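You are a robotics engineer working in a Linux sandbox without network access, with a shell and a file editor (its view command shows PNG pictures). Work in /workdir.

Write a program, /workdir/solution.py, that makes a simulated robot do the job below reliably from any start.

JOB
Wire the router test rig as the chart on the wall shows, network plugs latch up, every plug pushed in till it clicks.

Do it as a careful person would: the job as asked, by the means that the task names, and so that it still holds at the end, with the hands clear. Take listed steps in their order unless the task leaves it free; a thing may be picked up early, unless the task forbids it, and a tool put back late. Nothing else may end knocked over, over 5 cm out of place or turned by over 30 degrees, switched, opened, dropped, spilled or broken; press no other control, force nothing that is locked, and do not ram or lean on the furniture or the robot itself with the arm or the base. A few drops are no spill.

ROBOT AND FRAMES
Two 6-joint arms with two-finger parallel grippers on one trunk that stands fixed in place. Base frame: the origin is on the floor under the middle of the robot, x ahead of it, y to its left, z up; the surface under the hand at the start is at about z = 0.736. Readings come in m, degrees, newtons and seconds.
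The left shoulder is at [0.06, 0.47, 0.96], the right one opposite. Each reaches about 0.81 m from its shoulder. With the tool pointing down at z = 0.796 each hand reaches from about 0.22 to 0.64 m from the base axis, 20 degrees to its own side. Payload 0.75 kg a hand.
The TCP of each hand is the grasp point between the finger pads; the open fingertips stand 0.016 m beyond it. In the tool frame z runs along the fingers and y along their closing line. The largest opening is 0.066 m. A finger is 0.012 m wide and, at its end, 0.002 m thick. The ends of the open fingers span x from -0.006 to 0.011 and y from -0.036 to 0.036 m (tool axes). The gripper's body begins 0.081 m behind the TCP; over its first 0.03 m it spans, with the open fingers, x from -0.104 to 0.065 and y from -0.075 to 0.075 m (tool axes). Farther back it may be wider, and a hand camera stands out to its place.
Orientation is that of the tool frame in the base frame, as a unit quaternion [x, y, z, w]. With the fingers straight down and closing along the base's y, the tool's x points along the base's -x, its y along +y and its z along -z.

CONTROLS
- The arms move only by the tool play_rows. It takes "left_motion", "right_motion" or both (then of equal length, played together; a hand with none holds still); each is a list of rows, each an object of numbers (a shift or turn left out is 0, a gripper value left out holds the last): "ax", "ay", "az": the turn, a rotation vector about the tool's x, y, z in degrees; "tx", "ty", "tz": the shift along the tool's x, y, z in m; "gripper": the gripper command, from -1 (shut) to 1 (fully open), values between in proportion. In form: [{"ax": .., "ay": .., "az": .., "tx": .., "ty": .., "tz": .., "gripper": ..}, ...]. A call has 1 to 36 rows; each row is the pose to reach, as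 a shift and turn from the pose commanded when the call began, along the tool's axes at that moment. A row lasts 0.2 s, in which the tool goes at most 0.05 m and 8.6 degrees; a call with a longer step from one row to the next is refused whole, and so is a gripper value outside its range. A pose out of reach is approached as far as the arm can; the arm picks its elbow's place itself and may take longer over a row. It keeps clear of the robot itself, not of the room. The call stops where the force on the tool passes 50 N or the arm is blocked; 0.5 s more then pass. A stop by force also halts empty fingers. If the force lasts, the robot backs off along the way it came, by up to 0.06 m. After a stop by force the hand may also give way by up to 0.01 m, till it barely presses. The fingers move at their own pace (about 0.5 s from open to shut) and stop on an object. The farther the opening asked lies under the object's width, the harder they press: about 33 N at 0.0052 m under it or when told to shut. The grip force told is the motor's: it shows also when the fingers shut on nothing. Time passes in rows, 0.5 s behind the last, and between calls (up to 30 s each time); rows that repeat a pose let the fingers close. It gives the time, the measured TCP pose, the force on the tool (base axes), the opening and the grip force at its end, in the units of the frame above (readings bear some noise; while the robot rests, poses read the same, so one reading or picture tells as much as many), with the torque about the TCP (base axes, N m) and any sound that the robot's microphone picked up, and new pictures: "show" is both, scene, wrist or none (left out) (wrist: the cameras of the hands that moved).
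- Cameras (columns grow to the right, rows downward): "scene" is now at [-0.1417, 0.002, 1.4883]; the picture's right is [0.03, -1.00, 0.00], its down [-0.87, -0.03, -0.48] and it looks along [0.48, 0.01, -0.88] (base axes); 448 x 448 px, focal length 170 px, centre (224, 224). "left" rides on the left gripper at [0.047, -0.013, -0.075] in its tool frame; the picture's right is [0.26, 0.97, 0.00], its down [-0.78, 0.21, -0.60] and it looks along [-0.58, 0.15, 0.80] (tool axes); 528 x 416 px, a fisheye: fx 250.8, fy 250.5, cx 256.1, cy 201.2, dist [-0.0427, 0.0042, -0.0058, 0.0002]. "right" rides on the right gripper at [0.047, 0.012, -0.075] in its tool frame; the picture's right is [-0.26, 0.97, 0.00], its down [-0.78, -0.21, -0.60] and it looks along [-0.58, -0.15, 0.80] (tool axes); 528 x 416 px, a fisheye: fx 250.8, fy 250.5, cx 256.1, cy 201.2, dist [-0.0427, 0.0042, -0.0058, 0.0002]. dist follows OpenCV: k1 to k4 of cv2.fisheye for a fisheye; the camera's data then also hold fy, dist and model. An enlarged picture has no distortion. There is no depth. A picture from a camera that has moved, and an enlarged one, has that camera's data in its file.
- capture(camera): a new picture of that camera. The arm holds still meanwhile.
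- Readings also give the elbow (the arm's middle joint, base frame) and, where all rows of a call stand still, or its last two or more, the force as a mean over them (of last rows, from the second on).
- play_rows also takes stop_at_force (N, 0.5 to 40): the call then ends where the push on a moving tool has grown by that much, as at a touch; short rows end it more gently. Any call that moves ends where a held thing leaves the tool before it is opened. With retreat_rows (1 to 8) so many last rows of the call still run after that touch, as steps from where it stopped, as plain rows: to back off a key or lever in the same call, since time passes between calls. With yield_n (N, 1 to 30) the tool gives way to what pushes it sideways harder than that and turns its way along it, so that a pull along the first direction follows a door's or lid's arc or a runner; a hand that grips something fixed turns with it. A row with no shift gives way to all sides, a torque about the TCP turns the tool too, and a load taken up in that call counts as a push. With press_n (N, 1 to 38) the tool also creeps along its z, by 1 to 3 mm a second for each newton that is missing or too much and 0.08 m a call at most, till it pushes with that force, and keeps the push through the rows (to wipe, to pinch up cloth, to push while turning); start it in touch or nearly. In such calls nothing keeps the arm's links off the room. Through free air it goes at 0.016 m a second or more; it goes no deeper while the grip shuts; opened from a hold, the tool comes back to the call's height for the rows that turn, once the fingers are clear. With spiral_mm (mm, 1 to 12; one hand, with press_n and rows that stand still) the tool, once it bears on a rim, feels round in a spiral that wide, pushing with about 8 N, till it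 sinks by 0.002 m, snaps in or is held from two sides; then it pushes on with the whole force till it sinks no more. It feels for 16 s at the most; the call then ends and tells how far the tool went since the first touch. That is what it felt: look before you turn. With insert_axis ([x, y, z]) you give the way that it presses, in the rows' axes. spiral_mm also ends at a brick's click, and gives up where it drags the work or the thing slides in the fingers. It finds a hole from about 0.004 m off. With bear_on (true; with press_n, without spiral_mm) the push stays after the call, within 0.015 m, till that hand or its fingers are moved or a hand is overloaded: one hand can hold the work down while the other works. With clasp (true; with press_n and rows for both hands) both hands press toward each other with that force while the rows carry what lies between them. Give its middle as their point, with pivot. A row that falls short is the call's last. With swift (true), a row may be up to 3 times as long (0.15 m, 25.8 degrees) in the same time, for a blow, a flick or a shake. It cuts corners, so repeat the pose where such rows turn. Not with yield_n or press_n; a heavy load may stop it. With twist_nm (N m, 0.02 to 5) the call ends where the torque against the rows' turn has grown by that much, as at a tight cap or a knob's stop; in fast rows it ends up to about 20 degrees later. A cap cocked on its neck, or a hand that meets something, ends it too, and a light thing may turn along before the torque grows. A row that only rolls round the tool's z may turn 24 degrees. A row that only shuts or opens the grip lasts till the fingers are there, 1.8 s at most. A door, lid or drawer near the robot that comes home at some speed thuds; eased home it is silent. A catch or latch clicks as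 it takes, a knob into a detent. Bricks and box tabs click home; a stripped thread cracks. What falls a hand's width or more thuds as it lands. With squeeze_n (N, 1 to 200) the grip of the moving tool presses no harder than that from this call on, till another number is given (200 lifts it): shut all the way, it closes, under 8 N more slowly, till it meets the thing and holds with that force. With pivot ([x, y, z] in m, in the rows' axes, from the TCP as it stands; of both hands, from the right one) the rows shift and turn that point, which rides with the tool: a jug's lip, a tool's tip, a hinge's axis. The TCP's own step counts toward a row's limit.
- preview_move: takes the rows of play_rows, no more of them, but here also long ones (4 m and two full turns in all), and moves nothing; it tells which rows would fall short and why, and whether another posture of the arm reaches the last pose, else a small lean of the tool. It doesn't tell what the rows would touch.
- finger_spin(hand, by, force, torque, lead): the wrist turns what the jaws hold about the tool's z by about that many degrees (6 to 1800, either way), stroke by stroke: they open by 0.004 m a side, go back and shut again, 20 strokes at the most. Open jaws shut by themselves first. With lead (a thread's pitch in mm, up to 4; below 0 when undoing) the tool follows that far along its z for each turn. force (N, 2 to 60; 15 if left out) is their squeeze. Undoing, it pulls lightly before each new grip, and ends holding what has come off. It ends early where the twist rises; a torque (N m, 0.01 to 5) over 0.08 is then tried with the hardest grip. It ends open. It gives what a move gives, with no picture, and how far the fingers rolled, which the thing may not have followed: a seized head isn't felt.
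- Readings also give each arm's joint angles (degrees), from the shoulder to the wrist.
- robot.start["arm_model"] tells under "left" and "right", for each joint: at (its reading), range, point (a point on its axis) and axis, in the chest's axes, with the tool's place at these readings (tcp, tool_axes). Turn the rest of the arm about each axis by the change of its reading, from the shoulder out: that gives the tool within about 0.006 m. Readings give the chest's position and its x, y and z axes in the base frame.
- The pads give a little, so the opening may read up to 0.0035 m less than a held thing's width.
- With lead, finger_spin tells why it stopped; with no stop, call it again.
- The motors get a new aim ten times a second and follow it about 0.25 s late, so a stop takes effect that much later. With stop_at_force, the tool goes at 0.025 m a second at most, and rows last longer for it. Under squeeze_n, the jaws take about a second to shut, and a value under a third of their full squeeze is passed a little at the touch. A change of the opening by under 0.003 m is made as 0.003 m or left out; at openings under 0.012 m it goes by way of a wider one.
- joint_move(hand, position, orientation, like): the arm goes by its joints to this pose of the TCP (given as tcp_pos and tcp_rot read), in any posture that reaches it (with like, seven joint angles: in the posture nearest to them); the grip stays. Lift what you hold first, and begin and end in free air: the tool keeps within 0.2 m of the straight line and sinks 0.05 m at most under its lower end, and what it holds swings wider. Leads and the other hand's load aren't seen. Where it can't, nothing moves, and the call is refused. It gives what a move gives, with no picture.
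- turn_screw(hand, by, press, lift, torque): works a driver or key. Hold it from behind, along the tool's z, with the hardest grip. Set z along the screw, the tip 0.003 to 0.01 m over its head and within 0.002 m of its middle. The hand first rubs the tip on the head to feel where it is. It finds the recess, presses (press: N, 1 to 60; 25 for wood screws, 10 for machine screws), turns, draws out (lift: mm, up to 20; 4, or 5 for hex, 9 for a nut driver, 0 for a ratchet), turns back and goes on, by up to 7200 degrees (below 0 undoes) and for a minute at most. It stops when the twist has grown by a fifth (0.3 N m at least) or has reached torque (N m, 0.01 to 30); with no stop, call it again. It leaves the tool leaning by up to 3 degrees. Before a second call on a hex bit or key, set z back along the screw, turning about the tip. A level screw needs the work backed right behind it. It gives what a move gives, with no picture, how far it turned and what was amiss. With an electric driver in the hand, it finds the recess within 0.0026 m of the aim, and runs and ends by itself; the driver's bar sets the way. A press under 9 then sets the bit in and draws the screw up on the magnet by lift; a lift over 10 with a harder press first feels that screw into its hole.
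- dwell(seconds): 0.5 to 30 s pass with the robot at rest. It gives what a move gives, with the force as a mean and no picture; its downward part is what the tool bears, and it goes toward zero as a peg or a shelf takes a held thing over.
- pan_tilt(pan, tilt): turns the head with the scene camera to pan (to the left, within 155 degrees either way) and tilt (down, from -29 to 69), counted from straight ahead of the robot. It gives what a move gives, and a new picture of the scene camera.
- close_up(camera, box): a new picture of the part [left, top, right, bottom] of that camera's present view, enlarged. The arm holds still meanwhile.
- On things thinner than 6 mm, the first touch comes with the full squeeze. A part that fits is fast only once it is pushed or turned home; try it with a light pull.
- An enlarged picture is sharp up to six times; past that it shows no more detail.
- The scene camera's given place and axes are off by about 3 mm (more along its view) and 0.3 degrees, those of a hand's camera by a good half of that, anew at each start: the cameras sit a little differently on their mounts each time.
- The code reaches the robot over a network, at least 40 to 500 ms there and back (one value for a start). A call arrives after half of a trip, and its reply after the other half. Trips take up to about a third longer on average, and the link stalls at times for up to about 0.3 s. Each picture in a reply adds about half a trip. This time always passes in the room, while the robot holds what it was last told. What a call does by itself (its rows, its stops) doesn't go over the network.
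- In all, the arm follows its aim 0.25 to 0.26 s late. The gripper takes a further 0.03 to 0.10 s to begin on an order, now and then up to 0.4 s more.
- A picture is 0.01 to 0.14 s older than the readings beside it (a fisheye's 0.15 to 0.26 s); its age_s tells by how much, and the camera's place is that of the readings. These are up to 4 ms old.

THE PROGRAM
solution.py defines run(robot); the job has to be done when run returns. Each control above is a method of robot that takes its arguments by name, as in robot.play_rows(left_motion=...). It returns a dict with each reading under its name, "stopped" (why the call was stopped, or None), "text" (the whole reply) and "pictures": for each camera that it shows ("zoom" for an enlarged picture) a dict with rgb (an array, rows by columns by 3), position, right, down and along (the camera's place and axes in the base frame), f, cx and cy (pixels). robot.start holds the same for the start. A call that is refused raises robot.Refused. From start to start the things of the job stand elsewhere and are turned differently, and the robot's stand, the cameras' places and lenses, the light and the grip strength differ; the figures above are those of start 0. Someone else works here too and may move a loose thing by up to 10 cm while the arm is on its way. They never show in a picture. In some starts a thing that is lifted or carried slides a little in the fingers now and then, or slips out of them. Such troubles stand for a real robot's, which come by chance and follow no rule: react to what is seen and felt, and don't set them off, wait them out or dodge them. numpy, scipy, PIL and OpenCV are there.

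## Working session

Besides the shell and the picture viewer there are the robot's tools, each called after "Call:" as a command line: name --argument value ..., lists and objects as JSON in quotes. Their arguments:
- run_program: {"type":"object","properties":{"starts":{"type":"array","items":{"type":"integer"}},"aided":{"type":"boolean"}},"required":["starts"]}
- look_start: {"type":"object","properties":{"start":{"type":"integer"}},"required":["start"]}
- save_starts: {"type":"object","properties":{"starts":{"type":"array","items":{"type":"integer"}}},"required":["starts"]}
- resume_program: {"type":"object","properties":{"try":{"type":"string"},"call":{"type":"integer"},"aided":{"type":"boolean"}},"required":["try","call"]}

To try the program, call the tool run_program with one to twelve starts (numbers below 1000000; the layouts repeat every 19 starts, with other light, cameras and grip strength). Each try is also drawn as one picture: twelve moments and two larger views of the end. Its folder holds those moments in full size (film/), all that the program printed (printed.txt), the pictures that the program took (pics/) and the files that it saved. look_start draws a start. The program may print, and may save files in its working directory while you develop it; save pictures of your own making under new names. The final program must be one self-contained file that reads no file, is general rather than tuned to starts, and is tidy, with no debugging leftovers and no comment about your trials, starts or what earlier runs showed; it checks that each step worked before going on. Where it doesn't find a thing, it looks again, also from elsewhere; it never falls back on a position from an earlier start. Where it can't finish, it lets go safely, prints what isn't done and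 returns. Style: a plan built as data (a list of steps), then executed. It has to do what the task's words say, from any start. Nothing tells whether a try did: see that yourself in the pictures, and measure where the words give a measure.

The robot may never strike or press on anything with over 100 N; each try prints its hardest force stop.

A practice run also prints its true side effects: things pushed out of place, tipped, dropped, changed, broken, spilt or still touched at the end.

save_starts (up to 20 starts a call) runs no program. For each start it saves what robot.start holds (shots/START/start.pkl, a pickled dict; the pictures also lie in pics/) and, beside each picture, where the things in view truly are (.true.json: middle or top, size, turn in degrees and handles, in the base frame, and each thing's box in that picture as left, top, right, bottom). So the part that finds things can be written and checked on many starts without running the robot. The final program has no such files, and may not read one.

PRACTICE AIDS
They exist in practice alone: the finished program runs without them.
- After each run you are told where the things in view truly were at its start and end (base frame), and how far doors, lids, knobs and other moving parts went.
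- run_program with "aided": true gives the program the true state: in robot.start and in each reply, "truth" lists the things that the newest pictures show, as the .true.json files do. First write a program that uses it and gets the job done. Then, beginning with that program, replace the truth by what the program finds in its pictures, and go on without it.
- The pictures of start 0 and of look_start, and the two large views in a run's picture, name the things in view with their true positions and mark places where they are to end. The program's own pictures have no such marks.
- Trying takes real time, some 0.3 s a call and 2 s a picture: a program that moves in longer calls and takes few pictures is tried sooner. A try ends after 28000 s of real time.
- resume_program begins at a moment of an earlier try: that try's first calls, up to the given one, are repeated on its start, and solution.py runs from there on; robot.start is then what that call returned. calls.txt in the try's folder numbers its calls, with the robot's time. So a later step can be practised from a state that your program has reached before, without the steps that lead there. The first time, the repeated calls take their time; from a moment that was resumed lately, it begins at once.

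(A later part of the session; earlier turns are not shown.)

View /workdir/tmp/a.png

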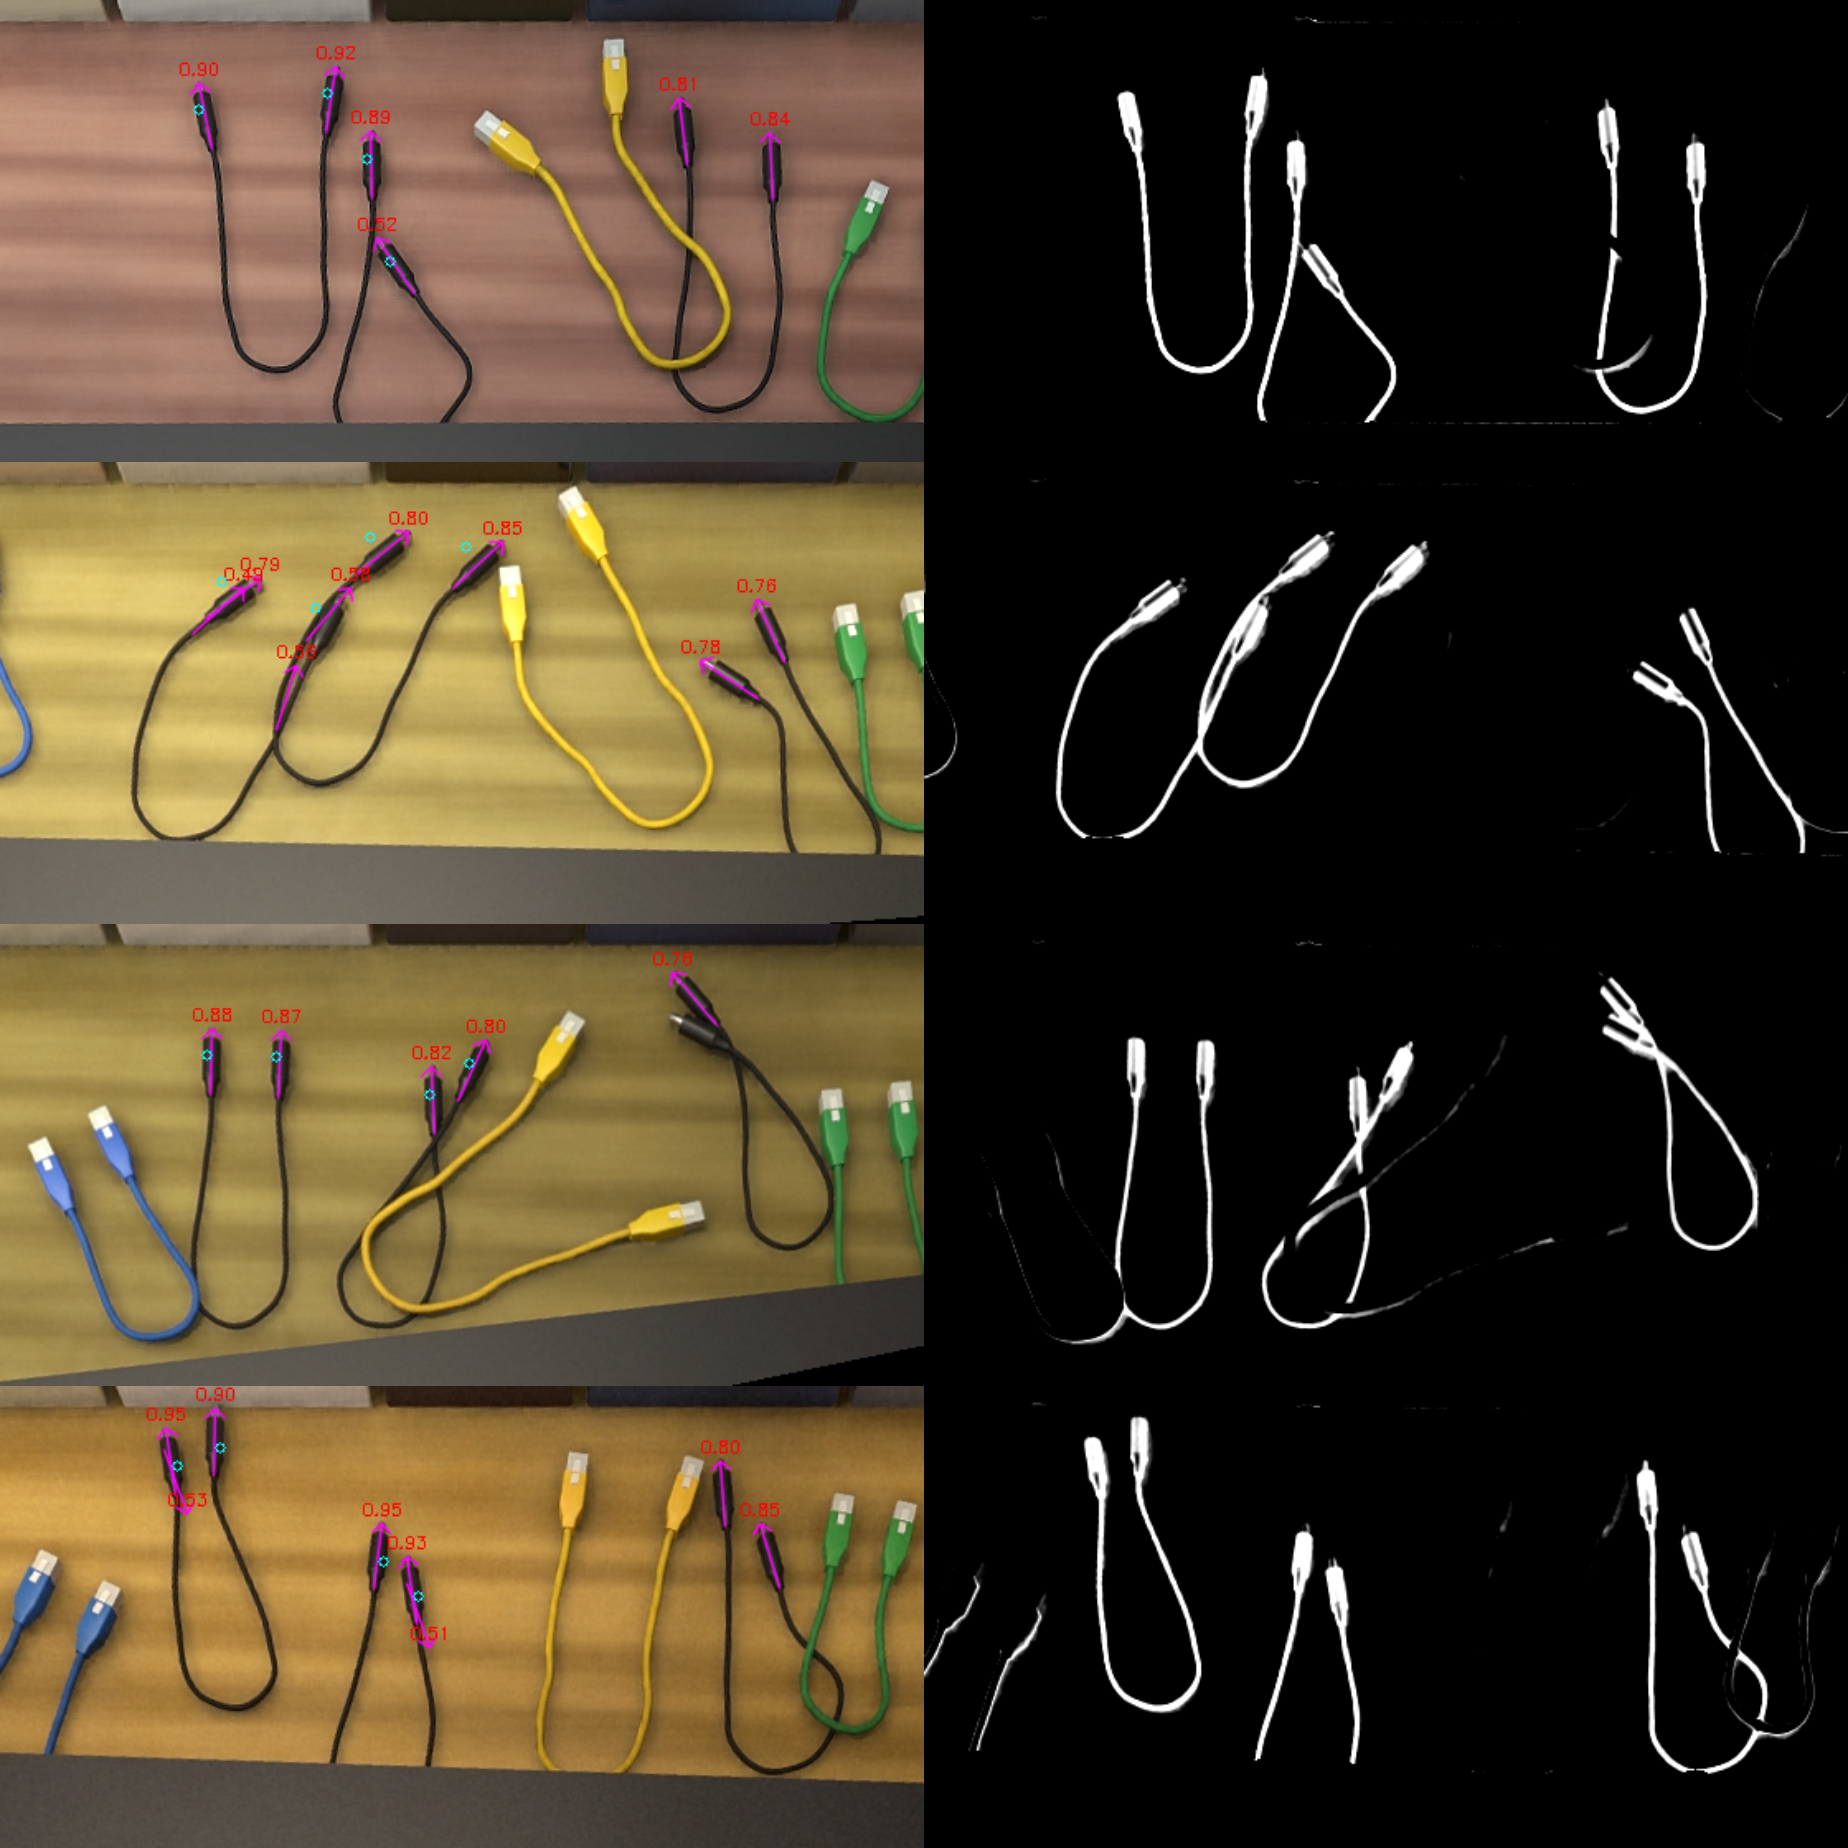

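```bash
cd /workdir; ls; wc -l src/*; cat src/a_base.py src/b_rig.py
```

```text
dl.py
lib0.py
mont.py
pics
runs
shots
solution.py
src
start0
tmp
vp.py
  160 src/a_base.py
  118 src/b_rig.py
  212 src/c_arm.py
  171 src/d_plug.py
   43 src/dev.py
  145 src/e_hand.py
  140 src/f_bench.py
   65 src/z_exp.py
 1054 total
"""Wires the router test rig as the chart on the wall shows.

The head camera reads the chart and finds the rig and the leads. Each plug is then taken from
the bench and led into its socket under the eye of the hand's own camera. Places are kept in
the rig's frame: x into the devices, y to the left along their fronts, z up from the bench.
"""
import itertools
from dataclasses import dataclass, field

import cv2
import numpy as np
from scipy import ndimage
from scipy.optimize import least_squares, minimize
from scipy.spatial.transform import Rotation

MM = 0.001
X, Y, Z = np.eye(3)


# ---------------------------------------------------------------- geometry

def unit(v):
    return v / np.linalg.norm(v, axis=-1, keepdims=True)


def turn(rotvec):
    return Rotation.from_rotvec(rotvec).as_matrix()


def rotvec(matrix):
    return Rotation.from_matrix(matrix).as_rotvec()


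def heading(yaw):
    return np.array([np.cos(yaw), np.sin(yaw), 0.0])


def wrap(angle):
    return (angle + np.pi) % (2 * np.pi) - np.pi


@dataclass
class Pose:
    """A rigid frame: its axes are the columns of R, its origin is p."""
    R: np.ndarray
    p: np.ndarray

    def __matmul__(self, other):
        return Pose(self.R @ other.R, self.R @ other.p + self.p)

    def __call__(self, points):
        return np.asarray(points) @ self.R.T + self.p

    def inverse(self):
        return Pose(self.R.T, -self.R.T @ self.p)

    def local(self, points):
        return (np.asarray(points) - self.p) @ self.R

    def shifted(self, shift):
        return Pose(self.R, self.p + shift)

    def nudged(self, six):
        """This frame shifted by six[:3] and turned about its origin by six[3:]."""
        return Pose(turn(six[3:]) @ self.R, self.p + six[:3])


class View:
    """A picture with its camera. Pixel centres lie at whole numbers."""

    def __init__(self, picture, pose=None):
        self.picture = picture
        self.rgb = np.asarray(picture["rgb"], np.float32)
        self.focal = np.array([picture["f"], picture.get("fy", picture["f"])])
        self.centre = np.array([picture["cx"], picture["cy"]]) - 0.5
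        self.dist = picture.get("dist") if picture.get("model") == "fisheye" else None
        axes = np.column_stack([picture["right"], picture["down"], picture["along"]])
        self.pose = pose or Pose(Rotation.from_matrix(axes).as_matrix(), np.array(picture["position"]))

    def seen_from(self, pose):
        return View(self.picture, pose)

    def pixels(self, local):
        """Where points given in the camera's own axes show."""
        if self.dist is None:
            return local[..., :2] / np.maximum(local[..., 2:], 1e-6) * self.focal + self.centre
        radius = np.maximum(np.linalg.norm(local[..., :2], axis=-1, keepdims=True), 1e-9)
        angle = np.minimum(np.arctan2(radius, local[..., 2:]), 1.4)
        return local[..., :2] / radius * self._bend(angle) * self.focal + self.centre

    def _bend(self, angle):
        return angle * (1 + sum(k * angle ** (2 * i + 2) for i, k in enumerate(self.dist)))

    def project(self, points):
        return self.pixels(self.pose.local(points))

    def rays(self, pixels):
        flat = (np.asarray(pixels, float) - self.centre) / self.focal
        if self.dist is None:
            return unit(np.concatenate([flat, np.ones_like(flat[..., :1])], -1)) @ self.pose.R.T
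        bent = np.maximum(np.linalg.norm(flat, axis=-1, keepdims=True), 1e-9)
        angles = np.linspace(0, 1.4, 400)
        angle = np.interp(bent, self._bend(angles), angles)
        return np.concatenate([flat / bent * np.sin(angle), np.cos(angle)], -1) @ self.pose.R.T

    def on_plane(self, pixels, normal, offset):
        rays = self.rays(pixels)
        return self.pose.p + rays * ((offset - self.pose.p @ normal) / (rays @ normal))[..., None]

    def shows(self, pixels, margin=1):
        height, width = self.rgb.shape[:2]
        inside = ((pixels >= margin) & (pixels <= [width - 1 - margin, height - 1 - margin])).all(-1)
        if self.dist is not None:
            inside &= np.linalg.norm(pixels - self.centre, axis=-1) < self.focal[0] - margin
        return inside

    def sample(self, points, image=None):
        """Colours at a grid of points, and which of these are in the picture."""
        pixels = self.project(points).astype(np.float32)
        image = self.rgb if image is None else image
        colours = cv2.remap(image, pixels[..., 0], pixels[..., 1], cv2.INTER_LINEAR,
                            borderMode=cv2.BORDER_REPLICATE)
        return colours, self.shows(pixels)


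def grid(centre, across, down, size, step):
    """A flat grid of points round centre, size = (width, height)."""
    columns, rows = (np.arange(-round(s / 2 / step), round(s / 2 / step) + 1) * step for s in size)
    return np.asarray(centre) + columns[None, :, None] * across + rows[:, None, None] * down


def mosaic(views, points):
    """Colours at a grid of points, each from the view that has it nearest its middle."""
    colours = np.zeros(points.shape, np.float32)
    best = np.full(points.shape[:2], np.inf)
    for view in views:
        sampled, inside = view.sample(points)
        off = np.abs(view.project(points) - np.array(view.rgb.shape[1::-1]) / 2).max(-1)
        better = inside & (off < best)
        colours[better], best[better] = sampled[better], off[better]
    return colours, np.isfinite(best)


def blur(image, sigma):
    return cv2.GaussianBlur(image, (0, 0), sigma)


def log_grey(rgb):
    return np.log(rgb.mean(-1) + 12)


def peak(scores):
    """The highest score and its place (column, row) from the middle, to a fraction of a cell."""
    row, column = np.unravel_index(np.argmax(scores), scores.shape)
    if not (0 < row < scores.shape[0] - 1 and 0 < column < scores.shape[1] - 1):
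        return -1.0, np.zeros(2)
    place = np.array([column, row], float) - (np.array(scores.shape[::-1]) - 1) / 2
    for k, (a, b, c) in enumerate((scores[row, column - 1:column + 2], scores[row - 1:row + 2, column])):
        place[k] += 0.5 * (a - c) / min(a - 2 * b + c, -1e-9)
    return float(scores[row, column]), place


# ---------------------------------------------------------------- the rig

@dataclass(frozen=True)
class Device:
    left: float
    right: float
    height: float
    shade: float


@dataclass(frozen=True)
class Socket:
    name: str
    kind: str
    y: float
    device: int

    @property
    def centre(self):
        return np.array([0.0, self.y, SOCKET_HEIGHT])


SOCKET_HEIGHT = 28 * MM
DEVICES = (Device(0.310, 0.226, 0.060, 0.85), Device(0.216, 0.066, 0.056, 0.9),
           Device(0.056, -0.056, 0.072, 0.2), Device(-0.066, -0.216, 0.056, 0.28),
           Device(-0.226, -0.310, 0.110, 0.42))
SOCKETS = (Socket("modem LAN", "network", 0.2870, 0), Socket("modem 9 V", "power", 0.2490, 0),
           Socket("router WAN", "network", 0.1930, 1), Socket("router LAN 1", "network", 0.1590, 1),
           Socket("router LAN 2", "network", 0.1250, 1), Socket("router 12 V", "power", 0.0890, 1),
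           Socket("power unit 9 V", "power", 0.0360, 2), Socket("power unit 12 V", "power", 0.0, 2),
           Socket("power unit 5 V", "power", -0.0360, 2), Socket("switch 5 V", "power", -0.0890, 3),
           Socket("switch 1", "network", -0.1250, 3), Socket("switch 2", "network", -0.1590, 3),
           Socket("switch 3", "network", -0.1930, 3), Socket("disk station LAN", "network", -0.2680, 4))
LABEL_HEIGHT = 44.5 * MM
NETWORK_MOUTH = (6.6 * MM, 4.8 * MM)
POWER_MOUTH = 3.3 * MM
MOUTH_RIM = 0.6 * MM
BENCH_GUESS = 0.736


def outside_mouth(socket, points):
    """How far points of the front face lie outside a socket's mouth."""
    off = np.abs(points[..., 1:] - socket.centre[1:])
    if socket.kind == "power":
        return np.linalg.norm(off, axis=-1) - POWER_MOUTH
    return (off - NETWORK_MOUTH).max(-1)


def drawn_front(points, step):
    """The brightness that the devices' fronts are expected to have at these points."""
    image = np.full(points.shape[:2], 0.3, np.float32)
    for device in DEVICES:
        image[(points[..., 1] < device.left) & (points[..., 1] > device.right)] = device.shade
    for socket in SOCKETS:
        out = outside_mouth(socket, points)
        for edge, shade in ((MOUTH_RIM, 0.5), (0.0, 0.14)):
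            image += np.clip(0.5 + (edge - out) / step, 0, 1).astype(np.float32) * (shade - image)
    return np.log(image)


def match(image, template):
    return peak(cv2.matchTemplate(image.astype(np.float32), template.astype(np.float32), cv2.TM_CCOEFF_NORMED))


def rough_rig(views):
    """Searches the bench for the row of sockets; gives the rig's frame in the base frame."""
    step, best = 1.5 * MM, (-1.0, None)
    front = grid([0, 0, SOCKET_HEIGHT - 4 * MM], -Y, -Z, (0.62, 0.028), step)
    template = blur(drawn_front(front, step), 1.0)
    template = template - 0.8 * blur(template, 6)
    middle = np.array([0.48, 0.06, BENCH_GUESS + SOCKET_HEIGHT - 4 * MM])
    level = blur(log_grey(mosaic(views, grid(middle, -Y, -X, (1.1, 0.6), MM))[0]), 0.8)
    for yaw in np.radians(np.arange(-20, 20.1, 0.5)):
        ahead, left = heading(yaw), heading(yaw + np.pi / 2)
        off = grid(np.zeros(3), -left, -0.82 * ahead, (1.0, 0.3), step).astype(np.float32) / MM
        image = cv2.remap(level, 550 - off[..., 1], 300 - off[..., 0], cv2.INTER_LINEAR)
        score, place = match(image - 0.8 * blur(image, 6), template)
        if score > best[0]:
            origin = middle - step * (place[0] * left + place[1] * 0.82 * ahead)
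            best = score, Pose(turn(yaw * Z), np.array([origin[0], origin[1], BENCH_GUESS]))
    return best


def socket_sightings(views, reach):
    """Where each socket shows in views that are placed in the rig's frame."""
    step, sightings = 0.4 * MM, []
    for socket in SOCKETS:
        size = np.array([22, 17] if socket.kind == "network" else [15, 15]) * MM
        template = drawn_front(grid(socket.centre, -Y, -Z, size, step), step)
        template = cv2.GaussianBlur(template, (0, 0), sigmaX=1.1, sigmaY=1.6)
        for view in views:
            colours, inside = view.sample(grid(socket.centre, -Y, -Z, size + 2 * reach, step))
            score, place = match(log_grey(colours), template)
            if inside.all() and score > 0.55:
                sightings.append((socket, view, view.project(socket.centre - step * np.array([0, *place]))))
    return sightings


def find_rig(views):
    """The rig's frame in the base frame as the head camera has it, or None."""
    score, rig = rough_rig(views)
    if score < 0.4:
        return None
    for reach in (9 * MM, 3 * MM):
        sightings = socket_sightings([view.seen_from(rig.inverse() @ view.pose) for view in views], reach)

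        def misses(q):
            moved = Pose(np.eye(3), np.zeros(3)).nudged(q)
            off = [view.project(moved(socket.centre)) - seen for socket, view, seen in sightings]
            return np.r_[np.ravel(off) / 0.3, q[2] / 0.02, q[3] / 0.003, q[4] / 0.0001]

        if len({socket for socket, _, _ in sightings}) < 9:
            return None
        fit = least_squares(misses, np.zeros(6), loss="soft_l1", x_scale=0.01)
        rig = rig @ Pose(np.eye(3), np.zeros(3)).nudged(fit.x)
    return rig if np.median(np.abs(fit.fun)) < 2 else None
```

```bash
cd /workdir; cat src/c_arm.py src/d_plug.py
```

```text
# ---------------------------------------------------------------- the arms' geometry

JOINTS = [0, 1, 3, 4, 5, 6]
HANDS = ("left", "right")
IDENTITY = Pose(np.eye(3), np.zeros(3))


class Chain:
    """The six joints of an arm, in the base frame."""

    def __init__(self, model, chest):
        self.axes = unit(np.array(model["axis"])[JOINTS])
        self.points = np.array(model["point"])[JOINTS] + chest
        self.at = np.radians(model["at"])[JOINTS]
        self.limits = np.radians(model["range"])[JOINTS]
        self.tool = Pose(Rotation.from_matrix(np.transpose(model["tool_axes"])).as_matrix(), model["tcp"] + chest)
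        self.skews = [np.cross(np.eye(3), axis) for axis in self.axes]

    def spread(self, q):
        """For rows of joint angles: the tool's axes and place, and each joint's axis and place."""
        R, p, axes, points = np.tile(np.eye(3), (len(q), 1, 1)), np.zeros((len(q), 3)), [], []
        for axis, point, skew, angle in zip(self.axes, self.points, self.skews, (q - self.at).T):
            axes.append(R @ axis)
            points.append(R @ point + p)
            angle = angle[:, None, None]
            R = R @ (np.eye(3) + np.sin(angle) * skew + (1 - np.cos(angle)) * (skew @ skew))
            p = points[-1] - R @ point
        return R @ self.tool.R, R @ self.tool.p + p, np.stack(axes, 1), np.stack(points, 1)

    def forward(self, q):
        R, p, _, _ = self.spread(q[None])
        return Pose(R[0], p[0])

    def weights(self, q):
        """The rough torque of the arm's own weight at each joint, for rows of joint angles."""
        _, tool, axes, points = self.spread(q)
        links = ((1, (points[:, 1] + points[:, 2]) / 2), (3, (points[:, 2] + points[:, 4]) / 2),
                 (5, 0.6 * points[:, 4] + 0.4 * tool))
        return sum(8.0 * (axes * np.cross(middle[:, None] - points, -Z)).sum(-1) * (np.arange(6) <= last)
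                   for last, middle in links)

    def solve(self, pose, q):
        """The joint angles nearest to q that give this pose, or None."""
        for _ in range(30):
            R, p, axes, points = (part[0] for part in self.spread(q[None]))
            miss = np.r_[pose.p - p, rotvec(pose.R @ R.T)]
            if np.abs(miss).max() < 1e-5:
                return q
            jacobian = np.c_[np.cross(axes, p - points), axes].T
            step = np.linalg.solve(jacobian.T @ jacobian + 1e-7 * np.eye(6), jacobian.T @ miss)
            q = q + step * min(1.0, 0.3 / np.abs(step).max())
        return None


# ---------------------------------------------------------------- where the hands truly are

@dataclass
class Mark:
    """A small flat patch of the rig, as the head camera saw it."""
    centre: np.ndarray
    down: np.ndarray
    size: np.ndarray
    socket: Socket = None
    template: np.ndarray = None


MARK_STEP = 0.5 * MM


def rig_marks(views):
    marks = []
    for socket in SOCKETS:
        size = np.array([22, 17] if socket.kind == "network" else [16, 15]) * MM
        marks.append(Mark(socket.centre, -Z, size, socket))
        marks.append(Mark(np.array([0, socket.y, LABEL_HEIGHT]), -Z, np.array([28, 12]) * MM))
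    for device, side in itertools.product(DEVICES, (-1, 1)):
        centre = np.array([18 * MM, (device.left + device.right) / 2 + side * 18 * MM, device.height])
        marks.append(Mark(centre, -X, np.array([36, 20]) * MM))
    for mark in marks:
        mark.template = log_grey(mosaic(views, grid(mark.centre, -Y, mark.down, mark.size, MARK_STEP))[0])
    return marks


def sight_marks(view, marks, reach, least=0.68, guesses=1):
    """Finds marks within reach of where the view expects them: rows of mark, pixel and score."""
    grey, sightings = log_grey(view.rgb), []
    for mark in marks:
        away = view.pose.p - mark.centre
        facing = unit(away) @ np.cross(mark.down, -Y)
        coarse = np.linalg.norm(away) / view.focal[0] > 2.2 * MM * facing
        if facing < 0.35 or coarse or not view.shows(view.project(mark.centre), 8):
            continue
        image, _ = view.sample(grid(mark.centre, -Y, mark.down, mark.size + 2 * reach, MARK_STEP), grey)
        scores = cv2.matchTemplate(blur(image, 0.8), mark.template, cv2.TM_CCOEFF_NORMED)
        for _ in range(guesses):
            score, place = peak(scores)
            if score > least:
                seen = mark.centre + MARK_STEP * (place[1] * mark.down - place[0] * Y)
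                sightings.append((mark, view.project(seen), score))
            row, column = np.unravel_index(np.argmax(scores), scores.shape)
            scores[max(0, row - 12):row + 13, max(0, column - 12):column + 13] = -1
    return sightings


def agreeing_sightings(view, marks):
    """Of many guesses at the marks, those that one turn of the camera explains."""
    sightings = sight_marks(view, marks, 35 * MM, 0.55, guesses=3)
    if len(sightings) < 4:
        return []
    seen = view.rays([pixel for _, pixel, _ in sightings])
    expected = unit(np.array([mark.centre for mark, _, _ in sightings]) - view.pose.p)
    weights = np.array([score for _, _, score in sightings]) - 0.45
    best, chosen = 0.0, []
    for pair in map(list, itertools.combinations(np.argsort(-weights)[:25], 2)):
        if np.prod(expected[pair], 0).sum() > 0.995:
            continue
        rotation = Rotation.align_vectors(expected[pair], seen[pair])[0]
        misses = np.linalg.norm(rotation.apply(seen) - expected, axis=1)
        support = weights @ np.clip(1 - (misses / 0.035) ** 2, 0, 1)
        if rotation.magnitude() < 0.25 and support > best:
            best, chosen = support, [s for s, miss in zip(sightings, misses) if miss < 0.03]
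    return chosen


def fit_view(view, sightings, shift=10 * MM, angle=0.07):
    """The view moved so that it explains the sightings, and those that it explains."""
    if len(sightings) < 2:
        return view, []
    points = np.array([mark.centre for mark, _, _ in sightings])
    pixels = np.array([pixel for _, pixel, _ in sightings])
    noise = 0.4 * max(1.0, view.focal[0] / 400)

    def misses(q):
        off = view.pixels(view.pose.nudged(q).local(points)) - pixels
        return np.r_[off.ravel() / noise, q[:3] / shift, q[3:] / angle]

    start = least_squares(misses, np.zeros(6), x_scale=0.01, loss="soft_l1").x
    fit = least_squares(misses, start, x_scale=0.01, loss="cauchy", f_scale=1.5)
    good = np.linalg.norm(fit.fun[:-6].reshape(-1, 2), axis=1) < 3
    return view.seen_from(view.pose.nudged(fit.x)), [s for s, ok in zip(sightings, good) if ok]


class Calibration:
    """The joints' offsets and give, the hand cameras' seats and the rig's place.

    They are fitted to all that the hand cameras have seen of the rig.
    """
    HAND_DOUBT = np.r_[[0.02] * 3, [0.05] * 3, 1e-6, 0.002, 0.002, 0.01, 0.012, 1e-6, [1.5 * MM] * 3, [0.003] * 3]
    RIG_DOUBT = np.r_[[6 * MM] * 3, [0.004] * 2, 0.006]
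    DOUBT = np.r_[HAND_DOUBT, HAND_DOUBT, RIG_DOUBT]

    def __init__(self, chains, rig):
        self.chains, self.first_rig = chains, rig
        self.values = np.zeros(len(self.DOUBT))
        self.shots = {hand: [] for hand in HANDS}

    def _parts(self, hand, values):
        own = values[18 * HANDS.index(hand):][:18]
        return own[:6], own[6:12], IDENTITY.nudged(own[12:])

    def _rig(self, values):
        return self.first_rig @ IDENTITY.nudged(values[36:])

    @property
    def rig(self):
        return self._rig(self.values)

    def joint_errors(self, hand, q):
        offsets, give, _ = self._parts(hand, self.values)
        return offsets + give * self.chains[hand].weights(q[None])[0]

    def true_pose(self, hand, q, read):
        """Where a frame that rides on the hand and is read at `read` lies in the rig's frame."""
        chain = self.chains[hand]
        return self.rig.inverse() @ chain.forward(q + self.joint_errors(hand, q)) @ chain.forward(q).inverse() @ read

    def true_view(self, hand, q, picture):
        view = View(picture)
        return view.seen_from(self.true_pose(hand, q, view.pose) @ self._parts(hand, self.values)[2])

    def add(self, hand, q, picture, sightings):
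        view, chain = View(picture), self.chains[hand]
        pixels = np.array([pixel for _, pixel, _ in sightings])
        self.shots[hand].append((q, chain.weights(q[None])[0], chain.forward(q).inverse() @ view.pose,
                                 np.array([mark.centre for mark, _, _ in sightings]),
                                 view.seen_from(IDENTITY).rays(pixels)))

    def refit(self):
        """Gives the median miss, as an angle."""
        packed = {}
        for hand, shots in self.shots.items():
            if shots:
                q, weights, seats, points, rays = zip(*shots)
                packed[hand] = (np.array(q), np.array(weights), np.array([s.R for s in seats]),
                                np.array([s.p for s in seats]), np.vstack(points), np.vstack(rays),
                                np.repeat(np.arange(len(shots)), [len(p) for p in points]))

        def misses(scaled):
            values, out = scaled * self.DOUBT, []
            for hand, (q, weights, seat_axes, seat_places, points, rays, shot) in packed.items():
                offsets, give, mount = self._parts(hand, values)
                R, p, _, _ = self.chains[hand].spread(q + offsets + give * weights)
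                in_tool = np.einsum("ni,nij->nj", self._rig(values)(points) - p[shot], R[shot])
                local = mount.local(np.einsum("ni,nij->nj", in_tool - seat_places[shot], seat_axes[shot]))
                out.append((unit(local) - rays).ravel() / 0.0016)
            return np.r_[np.concatenate(out), scaled]

        fit = least_squares(misses, self.values / self.DOUBT, loss="soft_l1", max_nfev=15)
        self.values = fit.x * self.DOUBT
        return 0.0016 * np.median(np.linalg.norm(fit.fun[:-len(self.DOUBT)].reshape(-1, 3), axis=1))


# ---------------------------------------------------------------- the plugs' shapes

def section(back, half_width, half_height=None, corner=None):
    """A rounded rectangle (a circle if only the width is given) across a plug; sizes in mm."""
    half_height, corner = (half_width, half_width) if half_height is None else (half_height, corner)
    c, s = (f(np.radians(np.arange(7.5, 360, 15))) for f in (np.cos, np.sin))
    return MM * np.c_[np.full(len(c), -back), np.sign(c) * (half_width - corner) + corner * c,
                      np.sign(s) * (half_height - corner) + corner * s]


@dataclass(frozen=True)
class Shape:
    """A plug in its own frame: origin at its tip, x the way that it goes in, z toward the latch."""
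    head: float
    length: float
    width: float
    height: float
    grip: float
    parts: tuple


def solid(*sections):
    return np.vstack([section(*sizes) for sizes in sections])


LATCH = MM * np.array([[-back, y, z] for back, z in ((14.2, 6.1), (20.9, 7.1), (20.9, 6.1)) for y in (-2.03, 2.03)])
SHAPES = {
    "network": Shape(13 * MM, 45 * MM, 14 * MM, 12 * MM, 28 * MM, (
        ("head", solid((0, 5.0, 3.25, 0.01), (1, 5.86, 4.06, 0.01), (13.05, 5.86, 4.06, 0.01))),
        ("body", solid((13.05, 7, 6.08, 1.6), (33, 7, 6.08, 1.6), (40, 4.2, 4.28, 1.5))),
        ("body", solid((40, 4.2, 4.28, 1.5), (45, 3.55, 3.62, 1.5))),
        ("latch", LATCH))),
    "power": Shape(9 * MM, 41.5 * MM, 11 * MM, 11 * MM, 26 * MM, (
        ("head", solid((0, 1.68), (1.6, 2.75), (9.1, 2.75))),
        ("body", solid((9.1, 5.58), (31.3, 5.58), (34.3, 3.8))),
        ("body", solid((34.3, 3.8), (41.5, 3.0))))),
}


@dataclass
class Outline:
    """Points of a plug, in its frame, where a view shows edges; their normals in the picture."""
    points: np.ndarray
    normals: np.ndarray
    materials: np.ndarray

    def only(self, keep):
        return Outline(self.points[keep], self.normals[keep], self.materials[keep])


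def outline(shape, view, pose, spacing=0.6 * MM):
    from_behind = pose.local(view.pose.p)[0] < -shape.head
    from_above = pose.local(view.pose.p)[2] > shape.height
    hulls = []
    for material, vertices in shape.parts:
        if material != "latch" or from_above:
            pixels = view.project(pose(vertices))
            order = cv2.convexHull(pixels.astype(np.float32), returnPoints=False)[:, 0]
            normals = unit((pixels[np.roll(order, -1)] - pixels[order]) @ [[0, -1], [1, 0]] + 1e-12)
            hulls.append((material, vertices[order], pixels[order], normals))
    rank = {"latch": 2, "body": from_behind, "head": not from_behind}
    found = []
    for material, corners, own, normals in hulls:
        sides = np.roll(corners, -1, 0) - corners
        ends = np.r_[0, np.cumsum(np.linalg.norm(sides, axis=1))]
        along = np.arange(spacing / 3, ends[-1], spacing)
        side = np.searchsorted(ends, along) - 1
        points = corners[side] + unit(sides[side]) * (along - ends[side])[:, None]
        pixels, keep = view.project(pose(points)), np.ones(len(points), bool)
        for other, _, rim, outward in hulls:
            if rim is not own and rank[other] >= rank[material]:
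                keep &= ((pixels[:, None] - rim) * outward).sum(-1).max(1) > 1.5
        found.append((points[keep], normals[side][keep], np.full(keep.sum(), material)))
    return Outline(*map(np.concatenate, zip(*found)))


class Edges:
    """The edges in a view. Changes of hue count for more than changes of light."""

    def __init__(self, view):
        self.view = view
        root = blur(16 * np.sqrt(view.rgb + 4), 0.8)
        self.colours = root - 0.6 * root.mean(-1, keepdims=True)

    def pixels_per_metre(self, pose):
        return self.view.focal[0] / np.linalg.norm(self.view.pose.p - pose.p)

    def across(self, pixels, normals, reach):
        """The offset of the likeliest edge along each normal, and its strength."""
        offsets = np.arange(-reach - 1.5, reach + 1.6, 0.5)
        places = pixels[:, None] + offsets[:, None] * normals[:, None]
        beside = normals[:, None] @ [[0, 1], [-1, 0]]
        profile = sum(cv2.remap(self.colours, (places + k * beside).astype(np.float32), None, cv2.INTER_LINEAR,
                                borderMode=cv2.BORDER_REPLICATE) for k in (-1.5, 0, 1.5)) / 3
        strength, offsets = np.linalg.norm(profile[:, 4:] - profile[:, :-4], axis=-1), offsets[2:-2]
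        before, here, after = strength[:, :-2], strength[:, 1:-1], strength[:, 2:]
        crest = np.sqrt(here) * (here >= np.maximum(before, after)) * np.exp(-0.5 * (offsets[1:-1] / reach) ** 2)
        best = np.arange(len(pixels)), np.argmax(crest, 1)
        fraction = 0.25 * (before - after)[best] / np.minimum((before - 2 * here + after)[best], -1e-6)
        return offsets[1:-1][best[1]] + np.clip(fraction, -0.25, 0.25), here[best] * (crest[best] > 0)

    def search(self, shape, edge, pose, sixes, sigma):
        """How well the outline lies on edges after each of these moves of the plug."""
        smooth = blur(self.colours, sigma)
        dx, dy = (cv2.Sobel(smooth, cv2.CV_32F, *order) * sigma / 3 for order in ((1, 0), (0, 1)))
        tensor = np.dstack([(dx * dx).sum(-1), (dx * dy).sum(-1), (dy * dy).sum(-1)])
        middle = -shape.grip * X
        points = (edge.points - middle) @ turn(-sixes[:, 3:]) + (middle + sixes[:, None, :3])
        xx, xy, yy = np.moveaxis(self.view.sample(pose(points), tensor)[0], -1, 0)
        nx, ny = edge.normals.T
        normal = np.maximum(xx * nx * nx + 2 * xy * nx * ny + yy * ny * ny, 0)
        contrast = np.maximum(np.sqrt(normal) - np.sqrt(np.maximum(xx + yy - normal, 0)), 0)
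        return (contrast / (contrast + 12)).mean(1)


def about_grip(shape, six):
    """A move of a plug in its own frame: a shift, and a turn about the place where it is held."""
    middle = -shape.grip * X
    return IDENTITY.shifted(middle).nudged(six) @ IDENTITY.shifted(-middle)


def fit_plug(edges, shape, expected, doubt, start=None, hidden=None):
    """Lays the plug's outline on the edges. Gives its pose and the share of the outline that fits.

    doubt tells how far the pose may lie from the expected one, hidden which points can't be seen.
    """
    view, scale = edges.view, edges.pixels_per_metre(expected)
    six = np.zeros(6) if start is None else np.array(start, float)
    for reach in np.maximum(np.array([1.6, 1.2, 0.8, 0.5, 0.35, 0.3]) * MM * scale, 1.5):
        pose = expected @ about_grip(shape, six)
        edge = outline(shape, view, pose)
        keep = view.shows(view.project(pose(edge.points)), 4)
        edge = edge.only(keep if hidden is None else keep & ~hidden(pose(edge.points)))
        if len(edge.points) < 30:
            return pose, 0.0
        pixels = view.project(pose(edge.points))
        offsets, strength = edges.across(pixels, edge.normals, reach)
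        weights, noise = np.clip(strength / 8 - 0.25, 0, 1), max(0.5, reach / 3)

        def misses(scaled):
            moved = view.project((expected @ about_grip(shape, scaled * doubt))(edge.points))
            return (((moved - pixels) * edge.normals).sum(1) - offsets) / noise

        for _ in range(4):
            scaled = six / doubt
            miss = misses(scaled)
            slopes = np.array([(misses(scaled + 1e-3 * step) - miss) / 1e-3 for step in np.eye(6)])
            weighted = slopes * 0.3 * weights / (1 + miss ** 2)
            six = six - doubt * np.linalg.solve(weighted @ slopes.T + np.eye(6), weighted @ miss + scaled)
    fitting = (np.abs(misses(six / doubt)) * noise < max(0.8, 0.15 * MM * scale)) & (strength > 3.5)
    return expected @ about_grip(shape, six), float(fitting.mean())


def find_plug(view, shape, expected, spans, doubt, hidden=None):
    """Searches within spans (three shifts, three turns) round the expected pose, then fits."""
    edges = Edges(view)
    edge = outline(shape, view, expected, 1.2 * MM)
    if hidden is not None:
        edge = edge.only(~hidden(expected(edge.points)))
    steps = [1.2 * MM] * 3 + [0.07] * 3
    sixes = np.array(list(itertools.product(*(np.arange(-round(span / step), round(span / step) + 1) * step
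                                              for span, step in zip(spans, steps)))))
    scores = edges.search(shape, edge, expected, sixes, max(0.7, 0.4 * MM * edges.pixels_per_metre(expected)))
    fits = []
    for _ in range(3):
        best = sixes[np.argmax(scores)]
        fits.append(fit_plug(edges, shape, expected, doubt, best, hidden))
        scores[np.abs((sixes - best) / steps).max(1) < 1.5] = -1
    return max(fits, key=lambda fit: fit[1])
```

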